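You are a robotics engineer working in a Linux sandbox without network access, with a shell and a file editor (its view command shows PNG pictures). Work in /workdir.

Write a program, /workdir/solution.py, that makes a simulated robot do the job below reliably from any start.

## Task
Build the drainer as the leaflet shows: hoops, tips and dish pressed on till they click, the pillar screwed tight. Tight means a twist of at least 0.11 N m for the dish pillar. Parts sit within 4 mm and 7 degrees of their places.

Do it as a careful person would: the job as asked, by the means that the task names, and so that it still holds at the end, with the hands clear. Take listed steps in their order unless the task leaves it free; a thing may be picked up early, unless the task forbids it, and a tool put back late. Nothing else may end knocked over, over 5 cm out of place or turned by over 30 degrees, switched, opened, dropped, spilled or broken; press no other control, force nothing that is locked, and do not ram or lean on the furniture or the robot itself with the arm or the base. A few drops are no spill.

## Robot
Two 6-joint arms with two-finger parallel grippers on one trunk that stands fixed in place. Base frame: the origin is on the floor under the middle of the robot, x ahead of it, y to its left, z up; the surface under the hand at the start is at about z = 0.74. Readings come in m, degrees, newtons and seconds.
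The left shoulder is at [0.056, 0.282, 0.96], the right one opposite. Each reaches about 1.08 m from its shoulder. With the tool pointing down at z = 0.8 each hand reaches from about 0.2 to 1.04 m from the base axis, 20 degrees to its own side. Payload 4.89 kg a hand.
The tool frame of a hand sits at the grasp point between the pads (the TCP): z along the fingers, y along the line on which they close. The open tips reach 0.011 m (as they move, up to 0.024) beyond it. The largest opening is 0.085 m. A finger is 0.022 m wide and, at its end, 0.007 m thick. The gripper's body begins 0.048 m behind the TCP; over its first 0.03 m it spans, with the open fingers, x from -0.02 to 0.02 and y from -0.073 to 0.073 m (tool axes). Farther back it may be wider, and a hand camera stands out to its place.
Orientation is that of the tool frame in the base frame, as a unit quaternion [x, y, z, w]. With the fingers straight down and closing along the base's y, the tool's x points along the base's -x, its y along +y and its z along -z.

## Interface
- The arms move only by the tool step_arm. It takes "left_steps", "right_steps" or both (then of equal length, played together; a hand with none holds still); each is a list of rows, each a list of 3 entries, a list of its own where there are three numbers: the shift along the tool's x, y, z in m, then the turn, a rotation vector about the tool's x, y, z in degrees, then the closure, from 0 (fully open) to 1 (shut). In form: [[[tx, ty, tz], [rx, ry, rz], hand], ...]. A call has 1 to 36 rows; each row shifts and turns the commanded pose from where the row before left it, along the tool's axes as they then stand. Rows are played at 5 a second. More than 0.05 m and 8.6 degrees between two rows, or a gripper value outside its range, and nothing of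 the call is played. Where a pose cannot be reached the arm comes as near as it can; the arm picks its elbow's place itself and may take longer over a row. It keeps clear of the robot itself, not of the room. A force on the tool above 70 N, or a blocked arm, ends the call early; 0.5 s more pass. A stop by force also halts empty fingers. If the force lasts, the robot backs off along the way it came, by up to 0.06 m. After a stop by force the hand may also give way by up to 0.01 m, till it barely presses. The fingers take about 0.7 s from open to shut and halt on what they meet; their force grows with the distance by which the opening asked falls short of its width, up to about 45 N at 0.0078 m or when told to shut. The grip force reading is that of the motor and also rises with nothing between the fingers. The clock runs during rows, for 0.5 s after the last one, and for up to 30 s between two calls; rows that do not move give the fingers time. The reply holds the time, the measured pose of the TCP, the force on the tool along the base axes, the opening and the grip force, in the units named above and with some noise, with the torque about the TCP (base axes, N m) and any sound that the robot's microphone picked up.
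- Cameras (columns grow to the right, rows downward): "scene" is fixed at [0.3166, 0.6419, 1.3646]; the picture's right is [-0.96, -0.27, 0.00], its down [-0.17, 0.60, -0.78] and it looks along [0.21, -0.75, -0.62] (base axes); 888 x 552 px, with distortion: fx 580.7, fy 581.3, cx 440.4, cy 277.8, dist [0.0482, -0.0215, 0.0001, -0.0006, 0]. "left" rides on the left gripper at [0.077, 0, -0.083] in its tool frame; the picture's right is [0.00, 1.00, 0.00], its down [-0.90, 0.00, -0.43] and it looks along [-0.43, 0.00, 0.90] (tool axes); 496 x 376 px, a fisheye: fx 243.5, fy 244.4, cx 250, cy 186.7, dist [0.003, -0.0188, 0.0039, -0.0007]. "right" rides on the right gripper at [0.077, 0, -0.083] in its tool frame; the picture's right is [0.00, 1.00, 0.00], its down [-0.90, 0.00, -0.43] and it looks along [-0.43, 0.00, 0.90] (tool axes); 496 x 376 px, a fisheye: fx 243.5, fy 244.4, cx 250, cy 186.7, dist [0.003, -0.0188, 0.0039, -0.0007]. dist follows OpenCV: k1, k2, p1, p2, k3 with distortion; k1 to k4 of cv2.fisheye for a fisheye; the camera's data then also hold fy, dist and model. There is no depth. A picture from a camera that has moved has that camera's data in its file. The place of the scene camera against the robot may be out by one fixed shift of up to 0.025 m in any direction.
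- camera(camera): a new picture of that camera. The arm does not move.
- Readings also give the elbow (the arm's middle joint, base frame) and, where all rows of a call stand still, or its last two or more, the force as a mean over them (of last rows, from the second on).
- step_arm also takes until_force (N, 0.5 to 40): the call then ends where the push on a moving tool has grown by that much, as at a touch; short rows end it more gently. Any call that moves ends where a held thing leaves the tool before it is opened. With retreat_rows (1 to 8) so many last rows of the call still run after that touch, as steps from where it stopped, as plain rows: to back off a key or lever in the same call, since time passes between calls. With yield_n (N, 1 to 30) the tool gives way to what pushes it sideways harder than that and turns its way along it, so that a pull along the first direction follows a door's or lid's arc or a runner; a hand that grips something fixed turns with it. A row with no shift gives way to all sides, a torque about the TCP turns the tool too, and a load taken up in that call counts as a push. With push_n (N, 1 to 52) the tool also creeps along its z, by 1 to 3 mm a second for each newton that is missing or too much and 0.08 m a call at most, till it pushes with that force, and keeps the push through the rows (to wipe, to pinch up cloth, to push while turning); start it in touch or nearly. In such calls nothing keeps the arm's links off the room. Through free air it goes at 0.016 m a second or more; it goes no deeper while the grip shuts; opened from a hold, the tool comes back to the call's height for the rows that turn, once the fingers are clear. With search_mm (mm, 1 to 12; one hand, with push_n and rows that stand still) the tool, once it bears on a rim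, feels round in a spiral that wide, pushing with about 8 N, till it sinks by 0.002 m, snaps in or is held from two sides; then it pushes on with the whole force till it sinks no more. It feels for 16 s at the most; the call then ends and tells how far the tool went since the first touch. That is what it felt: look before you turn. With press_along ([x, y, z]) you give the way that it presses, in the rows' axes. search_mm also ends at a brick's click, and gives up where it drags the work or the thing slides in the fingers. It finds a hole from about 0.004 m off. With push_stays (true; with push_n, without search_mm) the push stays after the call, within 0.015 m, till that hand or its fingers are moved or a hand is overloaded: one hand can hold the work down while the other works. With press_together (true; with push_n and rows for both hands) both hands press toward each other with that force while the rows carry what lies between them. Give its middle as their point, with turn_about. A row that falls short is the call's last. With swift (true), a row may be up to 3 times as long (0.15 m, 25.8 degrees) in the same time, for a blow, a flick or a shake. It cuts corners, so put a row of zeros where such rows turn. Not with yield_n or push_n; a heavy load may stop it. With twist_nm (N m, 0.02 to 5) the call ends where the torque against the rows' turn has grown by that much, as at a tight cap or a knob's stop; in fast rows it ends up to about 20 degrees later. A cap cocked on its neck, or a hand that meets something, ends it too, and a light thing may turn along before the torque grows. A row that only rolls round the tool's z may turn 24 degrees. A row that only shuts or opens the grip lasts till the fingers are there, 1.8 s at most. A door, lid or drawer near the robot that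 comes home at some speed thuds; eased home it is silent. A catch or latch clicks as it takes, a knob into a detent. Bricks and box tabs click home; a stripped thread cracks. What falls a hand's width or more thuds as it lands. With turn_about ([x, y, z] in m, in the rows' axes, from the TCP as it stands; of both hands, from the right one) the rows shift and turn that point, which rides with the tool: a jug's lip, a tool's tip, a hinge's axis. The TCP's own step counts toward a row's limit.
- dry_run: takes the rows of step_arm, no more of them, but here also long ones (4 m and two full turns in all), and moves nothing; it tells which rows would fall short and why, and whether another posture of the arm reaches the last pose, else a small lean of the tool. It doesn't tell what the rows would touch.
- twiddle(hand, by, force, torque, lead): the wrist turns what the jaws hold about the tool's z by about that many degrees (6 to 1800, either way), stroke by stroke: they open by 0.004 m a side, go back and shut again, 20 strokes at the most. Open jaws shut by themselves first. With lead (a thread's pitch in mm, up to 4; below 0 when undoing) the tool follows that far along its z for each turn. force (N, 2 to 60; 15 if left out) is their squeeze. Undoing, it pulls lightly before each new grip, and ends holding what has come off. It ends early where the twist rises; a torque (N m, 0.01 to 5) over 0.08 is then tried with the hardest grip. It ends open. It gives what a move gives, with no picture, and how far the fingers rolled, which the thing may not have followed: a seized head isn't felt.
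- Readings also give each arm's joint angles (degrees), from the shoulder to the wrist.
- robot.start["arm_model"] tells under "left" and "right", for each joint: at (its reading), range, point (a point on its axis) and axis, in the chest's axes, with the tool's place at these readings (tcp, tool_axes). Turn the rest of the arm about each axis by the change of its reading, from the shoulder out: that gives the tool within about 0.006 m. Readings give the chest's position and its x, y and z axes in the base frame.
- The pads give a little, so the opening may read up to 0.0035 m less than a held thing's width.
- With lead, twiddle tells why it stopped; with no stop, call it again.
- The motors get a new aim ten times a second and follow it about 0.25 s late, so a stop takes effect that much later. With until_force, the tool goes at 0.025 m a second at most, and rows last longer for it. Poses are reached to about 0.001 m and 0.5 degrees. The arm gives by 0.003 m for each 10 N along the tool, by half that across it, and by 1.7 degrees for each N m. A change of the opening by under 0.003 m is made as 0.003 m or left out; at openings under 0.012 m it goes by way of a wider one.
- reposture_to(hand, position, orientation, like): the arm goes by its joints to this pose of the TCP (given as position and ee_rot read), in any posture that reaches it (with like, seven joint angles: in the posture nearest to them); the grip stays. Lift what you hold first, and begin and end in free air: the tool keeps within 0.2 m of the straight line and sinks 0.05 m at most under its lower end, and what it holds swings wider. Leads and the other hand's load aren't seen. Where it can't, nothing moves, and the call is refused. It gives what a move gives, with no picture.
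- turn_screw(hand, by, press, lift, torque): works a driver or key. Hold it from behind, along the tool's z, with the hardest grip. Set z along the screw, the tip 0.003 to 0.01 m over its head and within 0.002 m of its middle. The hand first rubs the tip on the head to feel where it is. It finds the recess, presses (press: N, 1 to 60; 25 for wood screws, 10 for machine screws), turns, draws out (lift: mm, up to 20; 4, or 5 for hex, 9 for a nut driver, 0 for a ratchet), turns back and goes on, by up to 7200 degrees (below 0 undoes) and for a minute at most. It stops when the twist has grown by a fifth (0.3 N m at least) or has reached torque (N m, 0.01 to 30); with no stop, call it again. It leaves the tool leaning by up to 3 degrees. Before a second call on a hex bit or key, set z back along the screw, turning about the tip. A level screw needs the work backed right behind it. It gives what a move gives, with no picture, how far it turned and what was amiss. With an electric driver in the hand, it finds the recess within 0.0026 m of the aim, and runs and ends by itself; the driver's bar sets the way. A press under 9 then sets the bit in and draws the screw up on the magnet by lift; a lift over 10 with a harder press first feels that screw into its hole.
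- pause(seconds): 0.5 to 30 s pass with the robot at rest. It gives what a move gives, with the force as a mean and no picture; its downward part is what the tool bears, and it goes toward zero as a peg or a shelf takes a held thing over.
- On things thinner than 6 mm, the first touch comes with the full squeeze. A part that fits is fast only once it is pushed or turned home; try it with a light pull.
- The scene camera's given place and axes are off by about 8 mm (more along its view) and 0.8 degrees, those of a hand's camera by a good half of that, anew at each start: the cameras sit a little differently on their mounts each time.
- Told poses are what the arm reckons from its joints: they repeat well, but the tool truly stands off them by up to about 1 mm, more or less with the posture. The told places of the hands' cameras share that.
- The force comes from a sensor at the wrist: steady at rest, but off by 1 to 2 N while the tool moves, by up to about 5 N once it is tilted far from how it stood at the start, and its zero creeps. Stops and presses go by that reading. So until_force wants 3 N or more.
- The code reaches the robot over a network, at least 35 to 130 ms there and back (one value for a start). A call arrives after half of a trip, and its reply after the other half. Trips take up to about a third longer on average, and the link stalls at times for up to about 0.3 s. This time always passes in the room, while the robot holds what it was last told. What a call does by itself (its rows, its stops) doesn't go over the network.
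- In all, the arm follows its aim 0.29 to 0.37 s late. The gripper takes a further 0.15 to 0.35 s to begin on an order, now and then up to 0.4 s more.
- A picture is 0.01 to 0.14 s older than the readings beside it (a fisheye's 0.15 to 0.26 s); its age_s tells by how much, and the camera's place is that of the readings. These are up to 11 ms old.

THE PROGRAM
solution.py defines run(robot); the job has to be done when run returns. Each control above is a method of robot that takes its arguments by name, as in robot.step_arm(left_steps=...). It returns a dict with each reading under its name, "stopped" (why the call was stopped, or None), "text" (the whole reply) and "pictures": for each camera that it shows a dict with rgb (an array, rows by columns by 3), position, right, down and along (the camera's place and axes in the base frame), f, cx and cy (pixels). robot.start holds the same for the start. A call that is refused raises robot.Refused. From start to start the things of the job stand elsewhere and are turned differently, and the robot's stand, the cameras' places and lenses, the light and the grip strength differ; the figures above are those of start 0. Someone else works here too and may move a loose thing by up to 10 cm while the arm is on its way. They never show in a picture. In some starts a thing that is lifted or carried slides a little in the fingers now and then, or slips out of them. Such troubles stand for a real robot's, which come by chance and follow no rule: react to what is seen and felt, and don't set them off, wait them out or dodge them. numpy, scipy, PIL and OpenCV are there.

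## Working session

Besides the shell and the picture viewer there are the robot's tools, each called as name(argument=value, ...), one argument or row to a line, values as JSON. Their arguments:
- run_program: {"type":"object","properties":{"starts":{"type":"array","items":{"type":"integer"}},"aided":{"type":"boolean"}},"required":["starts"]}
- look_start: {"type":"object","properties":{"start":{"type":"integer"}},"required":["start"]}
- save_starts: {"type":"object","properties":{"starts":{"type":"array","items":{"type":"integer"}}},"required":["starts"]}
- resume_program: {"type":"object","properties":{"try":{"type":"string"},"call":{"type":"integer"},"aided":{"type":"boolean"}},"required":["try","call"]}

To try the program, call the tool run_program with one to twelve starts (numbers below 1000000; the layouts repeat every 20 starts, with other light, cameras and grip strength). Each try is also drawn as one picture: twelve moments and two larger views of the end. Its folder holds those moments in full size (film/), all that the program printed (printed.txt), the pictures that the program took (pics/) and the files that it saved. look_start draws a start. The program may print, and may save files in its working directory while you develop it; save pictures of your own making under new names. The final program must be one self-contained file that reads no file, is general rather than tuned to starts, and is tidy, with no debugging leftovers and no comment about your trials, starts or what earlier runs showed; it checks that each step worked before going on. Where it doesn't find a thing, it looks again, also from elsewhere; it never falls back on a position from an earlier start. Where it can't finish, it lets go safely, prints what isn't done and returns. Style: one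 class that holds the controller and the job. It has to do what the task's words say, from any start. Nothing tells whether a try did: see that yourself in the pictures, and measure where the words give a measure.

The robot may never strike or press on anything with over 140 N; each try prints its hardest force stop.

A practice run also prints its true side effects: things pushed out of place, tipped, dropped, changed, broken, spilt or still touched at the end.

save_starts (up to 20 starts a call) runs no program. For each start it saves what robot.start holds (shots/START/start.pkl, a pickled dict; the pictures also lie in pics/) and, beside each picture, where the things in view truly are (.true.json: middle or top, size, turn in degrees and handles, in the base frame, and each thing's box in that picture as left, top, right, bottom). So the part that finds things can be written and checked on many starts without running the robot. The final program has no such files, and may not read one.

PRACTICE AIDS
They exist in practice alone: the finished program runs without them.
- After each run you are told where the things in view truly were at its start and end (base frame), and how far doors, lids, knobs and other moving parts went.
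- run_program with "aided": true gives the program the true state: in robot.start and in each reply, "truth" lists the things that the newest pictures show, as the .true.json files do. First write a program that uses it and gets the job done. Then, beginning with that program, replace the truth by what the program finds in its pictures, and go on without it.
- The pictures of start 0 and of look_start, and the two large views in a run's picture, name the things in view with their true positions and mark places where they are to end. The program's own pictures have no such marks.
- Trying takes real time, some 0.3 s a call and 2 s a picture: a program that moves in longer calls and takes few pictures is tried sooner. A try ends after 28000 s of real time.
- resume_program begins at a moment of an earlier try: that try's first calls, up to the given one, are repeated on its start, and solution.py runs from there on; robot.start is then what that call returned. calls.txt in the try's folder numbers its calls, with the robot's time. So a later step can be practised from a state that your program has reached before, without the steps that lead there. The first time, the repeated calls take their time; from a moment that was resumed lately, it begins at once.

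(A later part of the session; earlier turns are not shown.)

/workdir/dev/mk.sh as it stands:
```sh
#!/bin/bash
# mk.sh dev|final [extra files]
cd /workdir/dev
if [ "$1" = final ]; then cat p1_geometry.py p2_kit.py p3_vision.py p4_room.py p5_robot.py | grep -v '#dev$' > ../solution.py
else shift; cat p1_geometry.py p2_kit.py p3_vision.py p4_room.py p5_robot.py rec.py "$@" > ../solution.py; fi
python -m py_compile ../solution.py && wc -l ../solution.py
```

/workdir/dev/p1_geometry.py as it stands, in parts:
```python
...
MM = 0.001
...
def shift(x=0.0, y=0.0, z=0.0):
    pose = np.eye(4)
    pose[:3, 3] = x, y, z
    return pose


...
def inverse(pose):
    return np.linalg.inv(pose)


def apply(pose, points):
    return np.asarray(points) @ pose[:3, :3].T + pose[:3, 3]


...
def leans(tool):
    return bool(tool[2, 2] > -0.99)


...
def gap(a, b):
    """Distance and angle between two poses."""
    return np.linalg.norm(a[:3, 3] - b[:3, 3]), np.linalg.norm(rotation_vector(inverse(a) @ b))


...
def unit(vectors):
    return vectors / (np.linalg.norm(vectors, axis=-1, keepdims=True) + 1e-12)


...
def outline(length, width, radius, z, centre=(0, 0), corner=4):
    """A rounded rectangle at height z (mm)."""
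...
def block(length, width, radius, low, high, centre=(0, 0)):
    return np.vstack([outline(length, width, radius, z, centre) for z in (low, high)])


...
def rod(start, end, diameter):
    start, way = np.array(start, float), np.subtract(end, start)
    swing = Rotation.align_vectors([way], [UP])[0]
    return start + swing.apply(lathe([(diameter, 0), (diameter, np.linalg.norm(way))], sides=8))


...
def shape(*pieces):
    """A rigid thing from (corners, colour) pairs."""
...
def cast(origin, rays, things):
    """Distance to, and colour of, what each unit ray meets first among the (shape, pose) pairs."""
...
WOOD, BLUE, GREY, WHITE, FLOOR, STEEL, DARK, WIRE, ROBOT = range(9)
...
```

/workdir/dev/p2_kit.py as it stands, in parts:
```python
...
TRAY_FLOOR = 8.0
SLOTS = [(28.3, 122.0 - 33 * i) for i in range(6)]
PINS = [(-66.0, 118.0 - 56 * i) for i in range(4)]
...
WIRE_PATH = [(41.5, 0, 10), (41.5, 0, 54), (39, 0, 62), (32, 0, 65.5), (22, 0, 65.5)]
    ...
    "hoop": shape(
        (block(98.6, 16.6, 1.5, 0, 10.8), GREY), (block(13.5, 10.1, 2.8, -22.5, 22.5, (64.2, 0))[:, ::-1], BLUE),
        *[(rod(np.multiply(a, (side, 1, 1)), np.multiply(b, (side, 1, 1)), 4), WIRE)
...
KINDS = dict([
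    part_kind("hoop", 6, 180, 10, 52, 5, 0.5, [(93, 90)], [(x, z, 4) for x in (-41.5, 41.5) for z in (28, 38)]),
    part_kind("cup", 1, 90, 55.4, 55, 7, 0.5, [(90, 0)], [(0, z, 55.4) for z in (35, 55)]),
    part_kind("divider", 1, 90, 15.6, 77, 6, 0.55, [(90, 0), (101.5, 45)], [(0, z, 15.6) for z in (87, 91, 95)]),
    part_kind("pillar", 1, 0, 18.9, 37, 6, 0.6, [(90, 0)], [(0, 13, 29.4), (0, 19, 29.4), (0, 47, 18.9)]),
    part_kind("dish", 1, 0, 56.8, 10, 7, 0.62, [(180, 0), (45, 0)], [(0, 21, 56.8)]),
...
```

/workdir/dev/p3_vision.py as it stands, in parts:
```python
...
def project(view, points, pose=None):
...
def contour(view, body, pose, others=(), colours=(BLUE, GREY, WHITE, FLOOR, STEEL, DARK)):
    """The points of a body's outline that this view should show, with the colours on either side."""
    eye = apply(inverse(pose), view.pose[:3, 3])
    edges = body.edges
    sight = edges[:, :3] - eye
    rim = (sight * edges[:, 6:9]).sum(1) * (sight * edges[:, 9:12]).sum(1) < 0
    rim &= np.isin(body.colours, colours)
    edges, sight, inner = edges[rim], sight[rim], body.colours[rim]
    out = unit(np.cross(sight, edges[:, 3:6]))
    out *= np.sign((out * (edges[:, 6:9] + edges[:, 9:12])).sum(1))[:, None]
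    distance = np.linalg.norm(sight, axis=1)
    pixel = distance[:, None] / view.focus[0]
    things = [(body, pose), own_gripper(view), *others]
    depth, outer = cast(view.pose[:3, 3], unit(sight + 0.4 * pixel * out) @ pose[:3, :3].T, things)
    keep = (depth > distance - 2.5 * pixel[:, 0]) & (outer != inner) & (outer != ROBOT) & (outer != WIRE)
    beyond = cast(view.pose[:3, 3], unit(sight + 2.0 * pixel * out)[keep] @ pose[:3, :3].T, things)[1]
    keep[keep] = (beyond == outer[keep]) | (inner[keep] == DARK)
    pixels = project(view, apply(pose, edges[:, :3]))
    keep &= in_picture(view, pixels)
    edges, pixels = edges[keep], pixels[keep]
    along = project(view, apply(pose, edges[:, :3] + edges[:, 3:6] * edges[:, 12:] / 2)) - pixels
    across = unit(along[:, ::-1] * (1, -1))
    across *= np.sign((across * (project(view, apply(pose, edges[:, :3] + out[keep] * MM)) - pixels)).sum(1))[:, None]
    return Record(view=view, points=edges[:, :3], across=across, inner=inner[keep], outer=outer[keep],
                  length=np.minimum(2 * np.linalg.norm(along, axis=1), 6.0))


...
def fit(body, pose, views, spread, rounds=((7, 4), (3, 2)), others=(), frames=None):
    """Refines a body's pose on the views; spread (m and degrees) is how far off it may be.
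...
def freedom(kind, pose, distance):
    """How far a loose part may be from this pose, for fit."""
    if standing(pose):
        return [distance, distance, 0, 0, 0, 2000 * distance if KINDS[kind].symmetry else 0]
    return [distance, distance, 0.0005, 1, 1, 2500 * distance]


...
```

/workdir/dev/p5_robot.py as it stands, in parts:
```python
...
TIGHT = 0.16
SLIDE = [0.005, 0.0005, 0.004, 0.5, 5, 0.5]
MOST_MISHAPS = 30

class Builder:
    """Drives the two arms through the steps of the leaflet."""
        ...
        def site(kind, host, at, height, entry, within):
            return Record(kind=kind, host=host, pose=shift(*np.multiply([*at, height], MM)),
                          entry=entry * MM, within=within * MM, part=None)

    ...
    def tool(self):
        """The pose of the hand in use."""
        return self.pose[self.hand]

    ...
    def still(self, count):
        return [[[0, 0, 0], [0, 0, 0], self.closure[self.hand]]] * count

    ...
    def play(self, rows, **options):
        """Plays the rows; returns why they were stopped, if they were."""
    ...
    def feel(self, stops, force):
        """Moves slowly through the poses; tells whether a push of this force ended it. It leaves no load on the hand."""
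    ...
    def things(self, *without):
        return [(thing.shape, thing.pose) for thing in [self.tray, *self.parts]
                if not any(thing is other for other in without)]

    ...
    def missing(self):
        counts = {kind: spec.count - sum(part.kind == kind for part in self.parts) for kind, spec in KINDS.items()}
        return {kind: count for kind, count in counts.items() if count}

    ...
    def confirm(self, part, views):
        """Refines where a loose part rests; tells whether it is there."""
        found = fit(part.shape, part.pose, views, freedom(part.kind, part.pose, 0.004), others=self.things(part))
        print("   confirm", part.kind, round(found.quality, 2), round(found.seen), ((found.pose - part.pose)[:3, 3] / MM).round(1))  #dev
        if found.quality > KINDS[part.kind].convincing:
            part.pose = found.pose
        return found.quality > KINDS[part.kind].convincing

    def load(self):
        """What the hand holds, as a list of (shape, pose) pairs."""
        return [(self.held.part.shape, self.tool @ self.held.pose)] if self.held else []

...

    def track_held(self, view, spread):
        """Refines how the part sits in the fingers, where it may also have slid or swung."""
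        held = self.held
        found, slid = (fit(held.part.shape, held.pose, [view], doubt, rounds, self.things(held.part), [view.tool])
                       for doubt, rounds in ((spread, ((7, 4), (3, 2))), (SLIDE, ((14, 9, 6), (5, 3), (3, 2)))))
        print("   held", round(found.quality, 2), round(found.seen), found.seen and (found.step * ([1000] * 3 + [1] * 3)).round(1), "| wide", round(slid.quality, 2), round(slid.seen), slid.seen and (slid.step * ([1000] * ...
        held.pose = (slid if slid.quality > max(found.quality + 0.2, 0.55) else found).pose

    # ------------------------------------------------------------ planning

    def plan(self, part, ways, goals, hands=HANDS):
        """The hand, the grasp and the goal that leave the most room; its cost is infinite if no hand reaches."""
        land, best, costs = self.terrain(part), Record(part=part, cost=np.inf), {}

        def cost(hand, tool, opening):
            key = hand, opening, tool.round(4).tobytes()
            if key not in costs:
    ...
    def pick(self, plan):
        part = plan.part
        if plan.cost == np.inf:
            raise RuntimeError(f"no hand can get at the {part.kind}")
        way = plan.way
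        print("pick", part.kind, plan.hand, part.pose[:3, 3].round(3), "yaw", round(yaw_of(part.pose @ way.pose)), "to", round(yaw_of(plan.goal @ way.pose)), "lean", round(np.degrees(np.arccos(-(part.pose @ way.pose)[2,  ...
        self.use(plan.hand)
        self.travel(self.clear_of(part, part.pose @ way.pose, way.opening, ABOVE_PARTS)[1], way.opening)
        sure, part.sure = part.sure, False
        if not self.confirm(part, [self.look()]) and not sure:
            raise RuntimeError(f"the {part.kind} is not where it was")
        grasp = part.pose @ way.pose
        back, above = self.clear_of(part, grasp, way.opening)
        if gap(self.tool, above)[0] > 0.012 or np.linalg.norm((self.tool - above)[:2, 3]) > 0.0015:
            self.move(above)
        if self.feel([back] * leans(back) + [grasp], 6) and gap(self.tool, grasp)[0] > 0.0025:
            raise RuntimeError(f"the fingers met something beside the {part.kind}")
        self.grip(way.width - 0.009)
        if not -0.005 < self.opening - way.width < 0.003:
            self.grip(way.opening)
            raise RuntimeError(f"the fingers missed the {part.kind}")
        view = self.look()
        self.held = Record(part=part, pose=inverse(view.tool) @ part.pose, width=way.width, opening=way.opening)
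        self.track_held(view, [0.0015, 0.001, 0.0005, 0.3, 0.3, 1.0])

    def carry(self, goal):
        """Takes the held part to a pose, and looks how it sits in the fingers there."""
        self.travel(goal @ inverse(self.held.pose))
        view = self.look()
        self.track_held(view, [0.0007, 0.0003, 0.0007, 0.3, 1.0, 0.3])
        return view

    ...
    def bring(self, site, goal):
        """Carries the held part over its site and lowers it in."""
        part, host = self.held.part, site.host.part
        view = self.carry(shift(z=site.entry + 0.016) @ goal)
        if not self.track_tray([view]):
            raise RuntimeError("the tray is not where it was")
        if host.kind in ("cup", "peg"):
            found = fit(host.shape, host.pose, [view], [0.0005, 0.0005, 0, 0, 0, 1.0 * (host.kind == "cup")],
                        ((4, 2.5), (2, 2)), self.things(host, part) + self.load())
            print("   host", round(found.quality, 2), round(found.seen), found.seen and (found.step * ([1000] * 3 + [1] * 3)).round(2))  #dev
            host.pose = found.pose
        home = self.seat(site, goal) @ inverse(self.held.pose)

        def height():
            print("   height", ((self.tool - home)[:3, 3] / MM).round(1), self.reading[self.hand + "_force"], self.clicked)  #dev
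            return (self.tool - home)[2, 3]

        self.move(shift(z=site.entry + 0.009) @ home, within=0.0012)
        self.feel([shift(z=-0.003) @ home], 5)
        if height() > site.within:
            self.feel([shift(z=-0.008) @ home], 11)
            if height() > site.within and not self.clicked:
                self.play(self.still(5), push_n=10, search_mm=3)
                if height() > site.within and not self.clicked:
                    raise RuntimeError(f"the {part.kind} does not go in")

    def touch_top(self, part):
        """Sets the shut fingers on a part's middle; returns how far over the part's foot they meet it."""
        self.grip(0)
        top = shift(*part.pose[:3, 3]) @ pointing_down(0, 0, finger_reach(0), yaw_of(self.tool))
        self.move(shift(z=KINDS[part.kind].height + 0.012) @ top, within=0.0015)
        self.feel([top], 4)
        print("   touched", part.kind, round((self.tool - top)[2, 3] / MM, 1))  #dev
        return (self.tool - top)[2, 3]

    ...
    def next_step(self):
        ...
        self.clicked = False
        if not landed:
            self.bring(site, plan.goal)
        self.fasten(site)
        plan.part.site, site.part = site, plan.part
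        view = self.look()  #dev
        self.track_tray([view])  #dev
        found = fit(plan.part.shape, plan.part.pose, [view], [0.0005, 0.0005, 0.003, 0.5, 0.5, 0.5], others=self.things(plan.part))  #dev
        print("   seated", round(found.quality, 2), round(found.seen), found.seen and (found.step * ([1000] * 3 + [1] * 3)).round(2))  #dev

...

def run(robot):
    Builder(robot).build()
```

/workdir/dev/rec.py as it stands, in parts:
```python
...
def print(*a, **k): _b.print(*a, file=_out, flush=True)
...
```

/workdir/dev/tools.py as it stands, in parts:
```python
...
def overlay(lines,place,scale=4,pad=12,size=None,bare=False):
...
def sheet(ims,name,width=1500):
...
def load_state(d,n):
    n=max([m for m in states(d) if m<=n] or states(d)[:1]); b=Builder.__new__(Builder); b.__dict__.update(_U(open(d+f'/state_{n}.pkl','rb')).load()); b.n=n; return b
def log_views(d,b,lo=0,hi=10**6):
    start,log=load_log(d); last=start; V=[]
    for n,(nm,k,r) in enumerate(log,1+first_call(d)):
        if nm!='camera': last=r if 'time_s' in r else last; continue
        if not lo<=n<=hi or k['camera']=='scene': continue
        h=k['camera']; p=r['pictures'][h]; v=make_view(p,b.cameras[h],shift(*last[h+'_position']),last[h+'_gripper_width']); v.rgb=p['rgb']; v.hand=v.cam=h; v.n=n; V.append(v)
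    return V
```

```bash
cd /workdir; python - <<'E'
import json
for c in ['scene','left']:
    d=json.load(open(f'shots/0/pics/000_{c}.true.json'))
    print({k:v for k,v in d.items() if k!='things'})
    seen=set()
    for t in d['things']:
        if t['name'] not in seen: seen.add(t['name']); print(t)
E
```

```text
{'time_s': 0.0}
{'name': 'cup peg', 'centre': [0.728, -0.03, 0.787], 'size': [0.026, 0.025, 0.095], 'yaw': -39.0, 'tilt': 0, 'foot_top_z': [0.74, 0.835], 'box': [299, 242, 319, 294]}
{'name': 'chopstick cup', 'centre': [0.574, -0.277, 0.78], 'size': [0.056, 0.056, 0.08], 'yaw': 158.0, 'tilt': 0, 'foot_top_z': [0.74, 0.82], 'box': [418, 179, 457, 235]}
{'name': 'cup divider', 'centre': [0.389, -0.334, 0.787], 'size': [0.048, 0.048, 0.094], 'yaw': 103.0, 'tilt': 0, 'foot_top_z': [0.74, 0.834], 'box': [524, 177, 553, 229]}
{'name': 'plate hoop', 'centre': [0.431, 0.285, 0.776], 'size': [0.016, 0.1, 0.073], 'yaw': -171.0, 'tilt': 0, 'foot_top_z': [0.74, 0.813], 'box': [414, 438, 438, 540]}
{'name': 'peg tip', 'centre': [0.449, -0.007, 0.751], 'size': [0.019, 0.019, 0.022], 'yaw': 112.0, 'tilt': 0, 'foot_top_z': [0.74, 0.762], 'box': [463, 315, 476, 332]}
{'time_s': 0.0}
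{'name': 'cup peg', 'centre': [0.728, -0.03, 0.787], 'size': [0.026, 0.025, 0.095], 'yaw': -39.0, 'tilt': 0, 'foot_top_z': [0.74, 0.835], 'box': [84, 160, 115, 187]}
{'name': 'chopstick cup', 'centre': [0.574, -0.277, 0.78], 'size': [0.056, 0.056, 0.08], 'yaw': 158.0, 'tilt': 0, 'foot_top_z': [0.74, 0.82], 'box': [-4, 91, 39, 138]}
{'name': 'cup divider', 'centre': [0.389, -0.334, 0.787], 'size': [0.048, 0.048, 0.094], 'yaw': 103.0, 'tilt': 0, 'foot_top_z': [0.74, 0.834], 'box': [-2, 28, 26, 67]}
{'name': 'plate hoop', 'centre': [0.431, 0.285, 0.776], 'size': [0.016, 0.1, 0.073], 'yaw': -171.0, 'tilt': 0, 'foot_top_z': [0.74, 0.813], 'box': [230, -17, 292, 10]}
{'name': 'peg tip', 'centre': [0.449, -0.007, 0.751], 'size': [0.019, 0.019, 0.022], 'yaw': 112.0, 'tilt': 0, 'foot_top_z': [0.74, 0.762], 'box': [94, 22, 112, 38]}
```

```bash
cd /workdir; cat > dev/t13.py <<'E'
exec(open('/workdir/dev/tools.py').read())
np.set_printoptions(suppress=True,linewidth=200)
d='/workdir/runs/007_start1'; b=load_state(d,46); V=log_views(d,b,b.n,61)
print([v.n for v in V])
v=V[1]; part=min([p for p in b.parts if p.kind=='hoop'],key=lambda p:np.linalg.norm((p.pose-v.tool)[:2,3])); b.hand='left'
b.confirm(part,[V[0]]); b.held=Record(part=part,pose=inverse(v.tool)@part.pose,width=.01)
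ims=[]
f=fit(part.shape,part.pose,[V[0]],freedom('hoop',part.pose,.004),others=b.things(part))
ims+=overlay(f.lines,lambda l:project(l.view,apply(f.pose,l.points)),size=700)
f=fit(part.shape,b.held.pose,[V[1]],[0.0015, 0.001, 0.0005, 0.3, 0.3, 1.0],others=b.things(part),frames=[V[1].tool])
ims+=overlay(f.lines,lambda l:project(l.view,apply(l.view.tool@f.pose,l.points)),size=700)
ims+=overlay(f.lines,lambda l:project(l.view,apply(l.view.tool@f.pose,l.points)),size=700,bare=True)
l=f.lines[0]; l.view=V[2]
ims+=overlay(f.lines,lambda l:project(l.view,apply(l.view.tool@f.pose,l.points)),size=700,bare=True)
sheet(ims,'/workdir/v/s.png',1900)
E
python dev/t13.py
```

```text
[48, 52, 54, 61]
   confirm hoop 0.94 276 [-0.1 -0.2  0. ]
```

View /workdir/v/s.png

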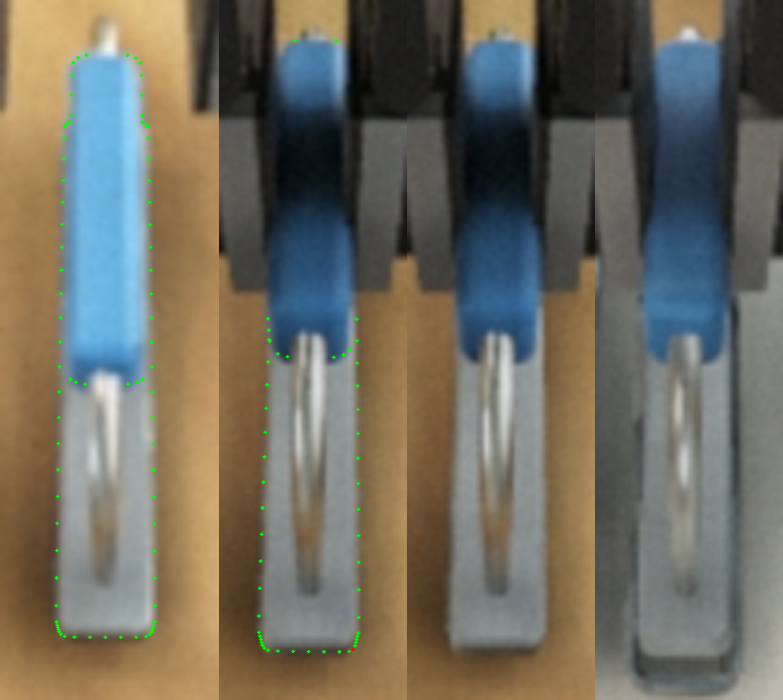

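```bash
cd /workdir; cat > dev/t13.py <<'E'
exec(open('/workdir/dev/tools.py').read())
np.set_printoptions(suppress=True,linewidth=200)
def hoop(L,W,H,l,ch=0):
    base=block(L,W,1.5,0,H) if not ch else np.vstack([outline(L-2*ch,W-2*ch,1,0),block(L,W,1.5,ch,H-ch),outline(L-2*ch,W-2*ch,1,H)])
    return shape((base,GREY),(block(13.5,10.1,2.8,-l/2,l/2,(64.2,0))[:,::-1],BLUE),*[(rod(np.multiply(a,(s,1,1)),np.multiply(b,(s,1,1)),4),WIRE) for s in (-1,1) for a,b in zip(WIRE_PATH,WIRE_PATH[1:])])
M=[hoop(98.6,16.6,10.8,45),hoop(100,16.4,10.8,45),hoop(100,16.4,11.5,46),hoop(100,16.4,11.5,45,1)]
for d,n in (('007_start1',46),('007_start1',61),('007_start1',77),('007_start1',122),('007_start3',45)):
    d='/workdir/runs/'+d; b=load_state(d,n); V=log_views(d,b,b.n+1,b.n+22)
    v=V[1]; part=min([p for p in b.parts if p.kind=='hoop'],key=lambda p:np.linalg.norm((p.pose-v.tool)[:2,3])); b.hand='left'
    out=[]
    for m in M:
        f=fit(m,part.pose,[V[0]],freedom('hoop',part.pose,.004),others=b.things(part))
        g=fit(m,inverse(v.tool)@f.pose,[v],[0.0015, 0.001, 0.0005, 0.3, 0.3, 1.0],others=b.things(part),frames=[v.tool])
        out.append('%.2f %.2f %s'%(f.quality,g.quality,(g.pose[:3,3]*1e3).round(2)))
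    print(*out,sep=' | ')
E
python dev/t13.py
```

```text
0.94 0.93 [ 0.46  0.43 76.99] | 0.94 0.91 [-0.08  0.42 77.03] | 0.92 0.91 [-0.13  0.43 76.94] | 0.93 0.91 [ 0.07  0.41 77.01]
0.94 0.88 [-0.38 -0.31 75.98] | 0.93 0.88 [-1.17 -0.31 75.86] | 0.93 0.87 [-1.15 -0.31 75.9 ] | 0.94 0.88 [-0.99 -0.31 75.9 ]
0.95 0.92 [ 0.05  0.12 76.25] | 0.95 0.86 [-0.08  0.09 76.19] | 0.94 0.86 [-0.13  0.08 76.29] | 0.95 0.87 [ 0.11  0.14 76.18]
0.94 0.90 [ 0.57  0.63 76.21] | 0.95 0.87 [ 0.16  0.6  76.21] | 0.92 0.88 [ 0.14  0.61 76.33] | 0.94 0.87 [ 0.25  0.6  76.15]
0.92 0.93 [-0.07  0.34 76.58] | 0.91 0.92 [-0.63  0.34 76.7 ] | 0.91 0.93 [-0.69  0.32 76.74] | 0.91 0.93 [-0.52  0.36 76.66]
```

```bash
cd /workdir; python - <<'E'
import re
p='dev/p3_vision.py'; s=open(p).read()
old=s[s.index("    depth, outer = cast(view.pose[:3, 3], unit(sight + 0.4"):s.index("    pixels = project(view, apply(pose, edges[:, :3]))")]
new='''    (depth, outer), (_, beyond) = (cast(view.pose[:3, 3], unit(sight + off * pixel * out) @ pose[:3, :3].T, things)
                                   for off in (0.4, 2.0))
    grey_below = (depth > distance + 0.012) & np.isin([outer, beyond], (GREY, FLOOR)).all(0) & (
        (outer == GREY) | (beyond == GREY))
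    outer[grey_below & (inner == GREY)] = beyond[grey_below & (inner == GREY)] = STEEL
    keep = (depth > distance - 2.5 * pixel[:, 0]) & (outer != inner) & (outer != ROBOT) & (outer != WIRE)
    keep &= (beyond == outer) | (inner == DARK)
'''
s=s.replace(old,new); open(p,'w').write(s)
p='dev/p2_kit.py'; s=open(p).read()
s=s.replace("block(98.6, 16.6, 1.5, 0, 10.8)","block(100, 16.4, 1.5, 0, 11.2)").replace("SLOTS = [(28.3,","SLOTS = [(28.2,")
open(p,'w').write(s)
E
cat > dev/t13.py <<'E'
exec(open('/workdir/dev/tools.py').read())
np.set_printoptions(suppress=True,linewidth=200)
ims=[]
for d,n in (('007_start1',46),('007_start1',61),('007_start1',77),('007_start1',92),('007_start1',122),('007_start3',45)):
    d='/workdir/runs/'+d; b=load_state(d,n); V=log_views(d,b,b.n+1,b.n+22)
    v=V[1]; part=min([p for p in b.parts if p.kind=='hoop'],key=lambda p:np.linalg.norm((p.pose-v.tool)[:2,3])); b.hand='left'
    m=part.shape
    f=fit(m,part.pose,[V[0]],freedom('hoop',part.pose,.004),others=b.things(part))
    g=fit(m,inverse(v.tool)@f.pose,[v],[0.0015, 0.001, 0.0005, 0.3, 0.3, 1.0],others=b.things(part),frames=[v.tool])
    v=V[2]; out=[]
    for dz,sp in ((0,[.0002,.0002,.0002,.1,.1,.1]),(0,[.0003,.0003,.001,.2,.3,.2]),(.003,[.0003,.0003,.001,.2,.3,.2]),(.006,[.0003,.0003,.001,.2,.3,.2])):
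        h=fit(m,shift(z=dz)@g.pose,[v],sp,((4,3),(2.5,2)),others=b.things(part),frames=[v.tool])
        out.append('%.2f %d %s'%(h.quality,h.seen,((h.pose-g.pose)[:3,3]*1e3).round(1)))
        if dz<.004 and sp[2]>.0005: ims+=overlay(h.lines,lambda l:project(l.view,apply(l.view.tool@h.pose,l.points)),size=700)
    print(*out,sep=' | ')
sheet(ims,'/workdir/v/s.png',2600)
E
python dev/t13.py
```

```text
0.65 210 [0.  0.1 0.1] | 0.70 210 [0.  0.2 0.8] | 0.81 211 [-0.2  0.1  3. ] | 0.75 216 [-0.1  0.1  6.6]
0.46 198 [0.  0.3 0. ] | 0.58 199 [0.  0.5 0.4] | 0.67 207 [-0.   0.6  3.4] | 0.74 210 [0.  0.7 6.1]
0.68 210 [0. 0. 0.] | 0.70 210 [0.  0.  0.4] | 0.71 220 [-0.1  0.1  3.5] | 0.69 230 [-0.1  0.3  6.6]
0.37 201 [0.  0.2 0. ] | 0.57 212 [0.1 0.7 0.5] | 0.72 207 [0.1 0.6 3.4] | 0.64 210 [-0.1  0.5  5.5]
0.62 222 [ 0.  -0.1  0. ] | 0.60 222 [ 0.  -0.1  0.3] | 0.57 226 [-0.1 -0.   3.1] | 0.67 234 [-0.1  0.2  6.2]
0.66 199 [0.  0.1 0. ] | 0.66 199 [-0.   0.1  0.3] | 0.62 195 [-0.2  0.1  2.6] | 0.81 209 [-0.2  0.2  5.8]
```

View /workdir/v/s.png

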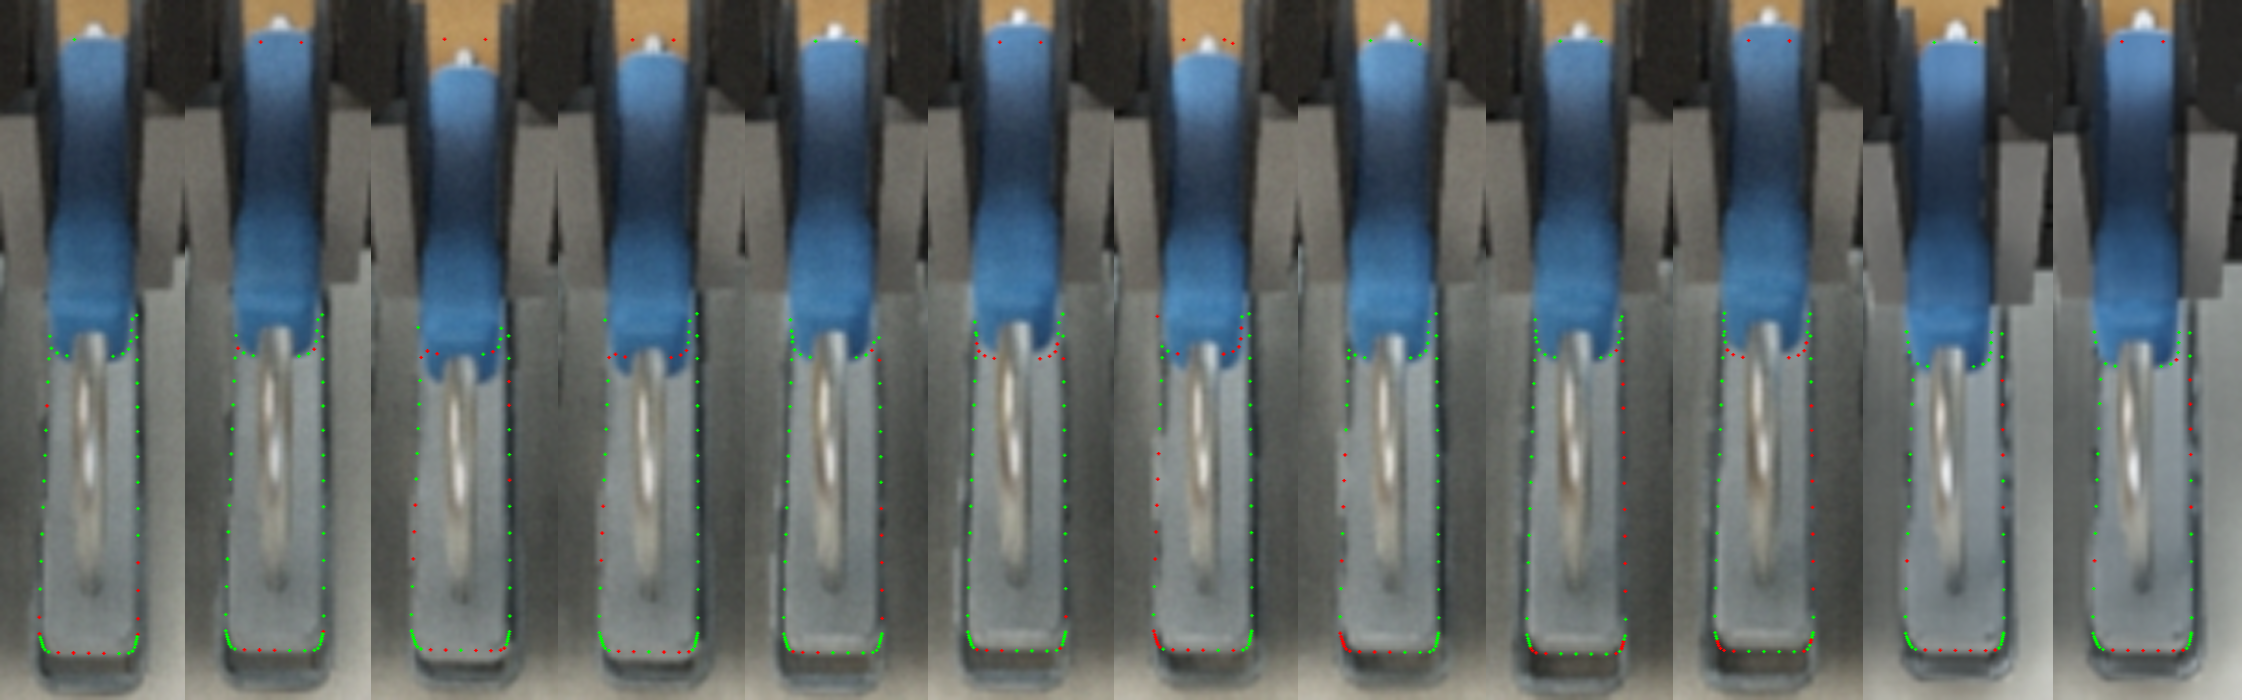

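```bash
cd /workdir; python - <<'E'
p='dev/p3_vision.py'; s=open(p).read()
old=s[s.index("    (depth, outer), (_, beyond)"):s.index("    pixels = project(view, apply(pose, edges[:, :3]))")]
new='''    depth, outer = cast(view.pose[:3, 3], unit(sight + 0.4 * pixel * out) @ pose[:3, :3].T, things)
    keep = (depth > distance - 2.5 * pixel[:, 0]) & (outer != inner) & (outer != ROBOT) & (outer != WIRE)
    beyond = cast(view.pose[:3, 3], unit(sight + 2.0 * pixel * out)[keep] @ pose[:3, :3].T, things)[1]
    keep[keep] = (beyond == outer[keep]) | (inner[keep] == DARK)
'''
s=s.replace(old,new); open(p,'w').write(s)
E
cat > dev/t13.py <<'E'
exec(open('/workdir/dev/tools.py').read())
np.set_printoptions(suppress=True,linewidth=200)
ims=[]
for d,n in (('007_start1',46),('007_start1',61),('007_start1',77),('007_start1',92),('007_start1',122),('007_start3',45)):
    d='/workdir/runs/'+d; b=load_state(d,n); V=log_views(d,b,b.n+1,b.n+22)
    v=V[1]; part=min([p for p in b.parts if p.kind=='hoop'],key=lambda p:np.linalg.norm((p.pose-v.tool)[:2,3])); b.hand='left'
    m=part.shape
    f=fit(m,part.pose,[V[0]],freedom('hoop',part.pose,.004),others=b.things(part))
    g=fit(m,inverse(v.tool)@f.pose,[v],[0.0015, 0.001, 0.0005, 0.3, 0.3, 1.0],others=b.things(part),frames=[v.tool])
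    out=[]
    for v,dz in ((V[1],0),(V[2],0),(V[2],.004),(V[2],.008)):
        h=fit(m,shift(z=dz)@g.pose,[v],[0,0,.005,0,0,0],((9,5),(3,2)),others=b.things(part),frames=[v.tool])
        out.append('%.2f %d %s %.2f'%(h.quality,h.seen,((h.pose-g.pose)[2,3]*1e3).round(1),h.doubt[2]*1e3))
    print(*out,sep=' | ')
E
python dev/t13.py
```

```text
0.91 211 0.3 0.46 | 0.43 50 0.6 0.43 | 0.44 50 0.7 0.44 | 0.36 49 1.5 0.58
0.86 196 -0.4 0.82 | 0.38 55 5.9 0.54 | 0.43 60 6.3 0.58 | 0.47 60 6.4 0.59
0.86 206 -0.2 0.47 | 0.53 50 0.3 0.44 | 0.53 50 0.3 0.44 | 0.53 50 0.5 0.49
0.87 205 -0.2 0.56 | 0.57 51 3.6 0.45 | 0.58 54 3.6 0.49 | 0.59 60 4.3 0.53
0.86 207 0.0 0.41 | 0.59 60 0.1 0.41 | 0.59 60 0.1 0.42 | 0.59 59 0.2 0.44
0.93 201 0.0 0.42 | 0.42 52 0.2 0.45 | 0.46 52 0.3 0.48 | 0.36 52 1.2 0.63
```

```bash
cd /workdir; python - <<'E'
p='dev/p5_robot.py'; s=open(p).read()
old=s[s.index("    def track_held(self, view, spread):"):s.index("    # ------------------------------------------------------------ planning")]
new='''    def fit_held(self, view, spread):
        """How the held part sits in the fingers, if it is no farther than spread from where it sat."""
        held = self.held
        found = fit(held.part.shape, held.pose, [view], spread, ((8, 5), (3, 2)), self.things(held.part), [view.tool])
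        wide = fit(held.part.shape, held.pose, [view], [0.005, 0.0005, 0.004, 0.5, 5, 0.5], ((14, 9, 6), (5, 3), (3, 2)), self.things(held.part), [view.tool])  #dev
        print("   held", round(found.quality, 2), round(found.seen), found.seen and (found.step * ([1000] * 3 + [1] * 3)).round(1), "| wide", round(wide.quality, 2), round(wide.seen), wide.seen and (wide.step * ([1000] * 3 + [1] * 3)).round(1), self.opening)  #dev
        return found.pose

'''
s=s.replace(old,new)
s=s.replace("        self.track_held(view, [0.0015, 0.001, 0.0005, 0.3, 0.3, 1.0])","        self.held.pose = self.fit_held(view, [0.0015, 0.001, 0.0005, 0.3, 0.3, 1.0])")
s=s.replace('''and looks how it sits in the fingers there."""''','''and looks there whether it has slid in the fingers."""''')
s=s.replace("        self.track_held(view, [0.0007, 0.0003, 0.0007, 0.3, 1.0, 0.3])\n","""        slid = self.fit_held(view, [0.005 * leans(view.tool), 0, 0.005, 0, 0, 0])
        if gap(slid, self.held.pose)[0] > 0.0015:
            self.held.pose = slid
""")
s=s.replace("SLIDE = [0.005, 0.0005, 0.004, 0.5, 5, 0.5]\n","")
old=s[s.index("        if height() > site.within:\n"):s.index("    def touch_top")]
new='''        within = site.within + max(height() - site.entry, 0)
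        if height() > within:
            self.feel([shift(z=-0.008) @ home], 11)
        if height() > within and not self.clicked:
            self.play(self.still(5), push_n=10, search_mm=3)
        if height() > within and not self.clicked:
            raise RuntimeError(f"the {part.kind} does not go in")

'''
s=s.replace(old,new)
s=s.replace('''            print("   height", ((self.tool - home)[:3, 3] / MM).round(1), self.reading[self.hand + "_force"], self.clicked)  #dev
''','''            if getattr(self, "told", 0) != self.robot.n: self.told = self.robot.n; print("   height", ((self.tool - home)[:3, 3] / MM).round(1), self.reading[self.hand + "_force"], self.clicked)  #dev
''')
s=s.replace('''        print("   seated", round(found.quality, 2), round(found.seen), found.seen and (found.step * ([1000] * 3 + [1] * 3)).round(2))  #dev''','''        print("   seated", round(found.quality, 2), round(found.seen), found.seen and (found.step * ([1000] * 3 + [1] * 3)).round(2))  #dev''')
open(p,'w').write(s)
p='dev/rec.py'; s=open(p).read()
s=s.replace("def run(robot):\n    r = _Rec","""_search = Builder.search
def _skip(self, place):
    try: _search(self, place)
    except LookupError as e:
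        _b.print(self.robot.n, e); print('SKIP', e)
        for kind, n in self.missing().items():
            KINDS[kind].count -= n
            gone = [s for s in self.sites if s.kind == kind and not s.part][-(6 if kind == 'hoop' else n):]
            self.sites = [s for s in self.sites if not any(s is g or s.host is g for g in gone)]
Builder.search = _skip
def run(robot):
    r = _Rec""")
open(p,'w').write(s)
E
dev/mk.sh dev; python dev/t8.py 1 2>&1 | tail -3
```

```text
1456 ../solution.py
1 6.4 pillar:r84>89(2.1)L50 w29/41 [0.45 0.12]U pillar:r0>0(0.2) dish:r0>0(0.2) peg:l-90>-90(0.3) peg:l59>59(0.3) peg:r59>59(0.4) peg:r59>59(0.6) tip:l0>0(1.8) tip:l0>0(1.8) tip:l-30>-30(2.2) tip:l105>104(2.5)
```

run_program(
  starts=[2,5,6,9],
)

```text
start 2: the program ran to its end; ended at 605 s after 308 calls; force stops 0; side effects: none; picture: runs/008_start2/film.png
truly, at the start (base frame, m): cup peg middle [0.528, -0.191, 0.787], turned -132.0 degrees; cup peg middle [0.873, -0.276, 0.787], turned -4.0 degrees; cup peg middle [0.534, -0.25, 0.787], turned 123.0 degrees; cup peg middle [0.463, -0.07, 0.787], turned 111.0 degrees; chopstick cup middle [0.683, -0.186, 0.78], turned -57.0 degrees; cup divider middle [0.566, -0.319, 0.787], turned -78.0 degrees; plate hoop middle [0.471, 0.325, 0.776], turned 176.0 degrees; plate hoop middle [0.512, 0.261, 0.776], turned -175.0 degrees; plate hoop middle [0.58, 0.312, 0.776], turned 155.0 degrees; plate hoop middle [0.642, 0.273, 0.776], turned 173.0 degrees; plate hoop middle [0.693, 0.25, 0.776], turned 167.0 degrees; plate hoop middle [0.824, 0.295, 0.776], turned 162.0 degrees; peg tip middle [0.47, -0.127, 0.751], turned 129.0 degrees; peg tip middle [0.486, 0.04, 0.751], turned -1.0 degrees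; peg tip middle [0.497, 0.166, 0.751], turned -36.0 degrees; peg tip middle [0.497, 0.111, 0.751], turned 31.0 degrees
truly, at the end (base frame, m): cup peg middle [0.573, 0.036, 0.795], turned -132.0 degrees; cup peg middle [0.873, -0.276, 0.787], turned -4.0 degrees; cup peg middle [0.573, 0.092, 0.795], turned 123.0 degrees; cup peg middle [0.573, -0.02, 0.795], turned 111.0 degrees; chopstick cup middle [0.689, -0.076, 0.788], turned -90.0 degrees; cup divider middle [0.69, -0.075, 0.799], turned -90.0 degrees; plate hoop middle [0.668, 0.151, 0.785], turned 90.0 degrees; plate hoop middle [0.667, 0.118, 0.785], turned -90.0 degrees; plate hoop middle [0.667, 0.019, 0.785], turned 90.0 degrees; plate hoop middle [0.667, 0.052, 0.785], turned 90.0 degrees; plate hoop middle [0.667, -0.014, 0.785], turned 90.0 degrees; plate hoop middle [0.667, 0.085, 0.785], turned 90.0 degrees; peg tip middle [0.573, 0.036, 0.844], turned 129.0 degrees; peg tip middle [0.573, -0.02, 0.844], turned -1.0 degrees; peg tip middle [0.573, 0.092, 0.844], turned -36.0 degrees; peg tip middle [0.497, 0.111, 0.751], turned 31.0 degrees
55 not to be found: peg
END hhhhhhcdpdpppttt mishaps 0
real 1643 s, cpu 31 s, calls 308, 278 MB

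start 5: the program ran to its end; ended at 638 s after 335 calls; force stops 0; side effects: none; picture: runs/008_start5/film.png
truly, at the start (base frame, m): cup peg middle [0.421, -0.019, 0.787], turned 125.0 degrees; cup peg middle [0.741, -0.203, 0.787], turned -141.0 degrees; cup peg middle [0.744, 0.036, 0.787], turned 126.0 degrees; cup peg middle [0.667, -0.297, 0.787], turned 132.0 degrees; chopstick cup middle [0.556, -0.252, 0.78], turned -172.0 degrees; cup divider middle [0.469, -0.305, 0.787], turned 107.0 degrees; plate hoop middle [0.437, 0.189, 0.776], turned 177.0 degrees; plate hoop middle [0.493, 0.208, 0.776], turned -179.0 degrees; plate hoop middle [0.531, 0.255, 0.776], turned -174.0 degrees; plate hoop middle [0.587, 0.244, 0.776], turned 160.0 degrees; plate hoop middle [0.728, 0.245, 0.776], turned 179.0 degrees; plate hoop middle [0.653, 0.257, 0.776], turned -159.0 degrees; peg tip middle [0.407, 0.069, 0.751], turned -142.0 degrees; peg tip middle [0.454, -0.121, 0.751], turned -59.0 degrees; peg tip middle [0.456, 0.278, 0.751], turned 83.0 degrees; peg tip middle [0.366, -0.218, 0.751], turned -169.0 degrees
truly, at the end (base frame, m): cup peg middle [0.523, -0.07, 0.795], turned 125.0 degrees; cup peg middle [0.523, 0.042, 0.795], turned -141.0 degrees; cup peg middle [0.524, -0.014, 0.795], turned 125.0 degrees; cup peg middle [0.523, 0.098, 0.795], turned 132.0 degrees; chopstick cup middle [0.639, -0.126, 0.788], turned 180.0 degrees; cup divider middle [0.639, -0.127, 0.799], turned 90.0 degrees; plate hoop middle [0.617, -0.03, 0.785], turned 90.0 degrees; plate hoop middle [0.618, 0.102, 0.785], turned -90.0 degrees; plate hoop middle [0.618, 0.069, 0.785], turned -90.0 degrees; plate hoop middle [0.617, -0.063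, 0.785], turned 90.0 degrees; plate hoop middle [0.617, 0.003, 0.785], turned 90.0 degrees; plate hoop middle [0.618, 0.036, 0.785], turned 90.0 degrees; peg tip middle [0.523, -0.07, 0.844], turned -142.0 degrees; peg tip middle [0.523, 0.042, 0.844], turned -59.0 degrees; peg tip middle [0.524, -0.014, 0.844], turned 83.0 degrees; peg tip middle [0.523, 0.098, 0.844], turned -170.0 degrees
END hhhhhhcdpdpppptttt mishaps 0
real 1728 s, cpu 20 s, calls 335, 276 MB

start 6: the program ran to its end; ended at 733 s after 396 calls; force stops 0; side effects: none; picture: runs/008_start6/film.png
truly, at the start (base frame, m): cup peg middle [0.709, -0.37, 0.787], turned 58.0 degrees; cup peg middle [0.552, -0.351, 0.787], turned -19.0 degrees; cup peg middle [0.801, -0.265, 0.787], turned 161.0 degrees; cup peg middle [0.81, -0.312, 0.787], turned 108.0 degrees; chopstick cup middle [0.578, -0.276, 0.78], turned -98.0 degrees; cup divider middle [0.458, -0.348, 0.787], turned -4.0 degrees; plate hoop middle [0.492, 0.202, 0.776], turned -175.0 degrees; plate hoop middle [0.54, 0.183, 0.776], turned 169.0 degrees; plate hoop middle [0.598, 0.197, 0.776], turned 180.0 degrees; plate hoop middle [0.643, 0.167, 0.776], turned 174.0 degrees; plate hoop middle [0.809, 0.068, 0.776], turned 161.0 degrees; plate hoop middle [0.746, 0.218, 0.776], turned 166.0 degrees; peg tip middle [0.511, 0.285, 0.751], turned 109.0 degrees; peg tip middle [0.436, -0.054, 0.751], turned 134.0 degrees; peg tip middle [0.687, -0.279, 0.751], turned -148.0 degrees; peg tip middle [0.619, -0.359, 0.751], turned 54.0 degrees
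truly, at the end (base frame, m): cup peg middle [0.574, 0.048, 0.795], turned 58.0 degrees; cup peg middle [0.574, -0.119, 0.795], turned -18.0 degrees; cup peg middle [0.574, -0.064, 0.795], turned 161.0 degrees; cup peg middle [0.574, -0.007, 0.795], turned 108.0 degrees; chopstick cup middle [0.69, -0.174, 0.788], turned -90.0 degrees; cup divider middle [0.691, -0.174, 0.799], turned 0.0 degrees; plate hoop middle [0.668, 0.052, 0.785], turned -90.0 degrees; plate hoop middle [0.668, 0.019, 0.785], turned 90.0 degrees; plate hoop middle [0.668, -0.014, 0.785], turned 90.0 degrees; plate hoop middle [0.668, -0.047, 0.785], turned 90.0 degrees; plate hoop middle [0.668, -0.08, 0.785], turned 90.0 degrees; plate hoop middle [0.668, -0.113, 0.785], turned 90.0 degrees; peg tip middle [0.574, -0.007, 0.844], turned 109.0 degrees; peg tip middle [0.574, -0.119, 0.844], turned 135.0 degrees; peg tip middle [0.574, -0.064, 0.844], turned -149.0 degrees; peg tip middle [0.619, -0.359, 0.751], turned 54.0 degrees
315 no hand can get at the tip
327 no hand can get at the tip
338 no hand can get at the tip
349 no hand can get at the tip
360 no hand can get at the tip
371 no hand can get at the tip
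382 no hand can get at the tip
393 no hand can get at the tip
   ~~~~~~~~~^^^^^^^^^^^^^^^^^^^^^^^^^^^
  File "solution.py", line 897, in move
    raise RuntimeError(f"the {self.hand} arm falls short of its aim")
RuntimeError: the left arm falls short of its aim

END hhhhhhcdpdppppttt mishaps 8
real 1900 s, cpu 36 s, calls 396, 278 MB

start 9: the program ran to its end; ended at 667 s after 337 calls; force stops 0; side effects: none; picture: runs/008_start9/film.png
truly, at the start (base frame, m): cup peg middle [0.713, -0.246, 0.787], turned -133.0 degrees; cup peg middle [0.706, -0.305, 0.787], turned 133.0 degrees; cup peg middle [0.574, -0.224, 0.787], turned -105.0 degrees; cup peg middle [0.51, -0.207, 0.787], turned -6.0 degrees; chopstick cup middle [0.425, -0.163, 0.78], turned 30.0 degrees; cup divider middle [0.644, -0.239, 0.787], turned 75.0 degrees; plate hoop middle [0.432, 0.28, 0.776], turned -159.0 degrees; plate hoop middle [0.425, 0.159, 0.776], turned 163.0 degrees; plate hoop middle [0.531, 0.266, 0.776], turned -158.0 degrees; plate hoop middle [0.6, 0.228, 0.776], turned -175.0 degrees; plate hoop middle [0.648, 0.242, 0.776], turned 177.0 degrees; plate hoop middle [0.78, 0.238, 0.776], turned 179.0 degrees; peg tip middle [0.697, 0.28, 0.751], turned 19.0 degrees; peg tip middle [0.76, 0.143, 0.751], turned 178.0 degrees; peg tip middle [0.36, -0.069, 0.751], turned 147.0 degrees; peg tip middle [0.375, -0.016, 0.751], turned 17.0 degrees
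truly, at the end (base frame, m): cup peg middle [0.523, 0.043, 0.795], turned -133.0 degrees; cup peg middle [0.524, 0.099, 0.795], turned 132.0 degrees; cup peg middle [0.523, -0.013, 0.795], turned -105.0 degrees; cup peg middle [0.523, -0.07, 0.795], turned -7.0 degrees; chopstick cup middle [0.639, -0.125, 0.788], turned 0.0 degrees; cup divider middle [0.638, -0.126, 0.799], turned 89.0 degrees; plate hoop middle [0.617, 0.003, 0.785], turned -90.0 degrees; plate hoop middle [0.617, -0.063, 0.785], turned 89.0 degrees; plate hoop middle [0.617, -0.03, 0.785], turned -90.0 degrees; plate hoop middle [0.617, 0.036, 0.785], turned -91.0 degrees; plate hoop middle [0.618, 0.069, 0.785], turned 89.0 degrees; plate hoop middle [0.618, 0.102, 0.785], turned 89.0 degrees; peg tip middle [0.523, 0.043, 0.844], turned 19.0 degrees; peg tip middle [0.524, 0.099, 0.844], turned 178.0 degrees; peg tip middle [0.523, -0.013, 0.844], turned 146.0 degrees; peg tip middle [0.523, -0.07, 0.844], turned 16.0 degrees
END hhhhhhcdpdpppptttt mishaps 0
real 1791 s, cpu 27 s, calls 337, 277 MB
```

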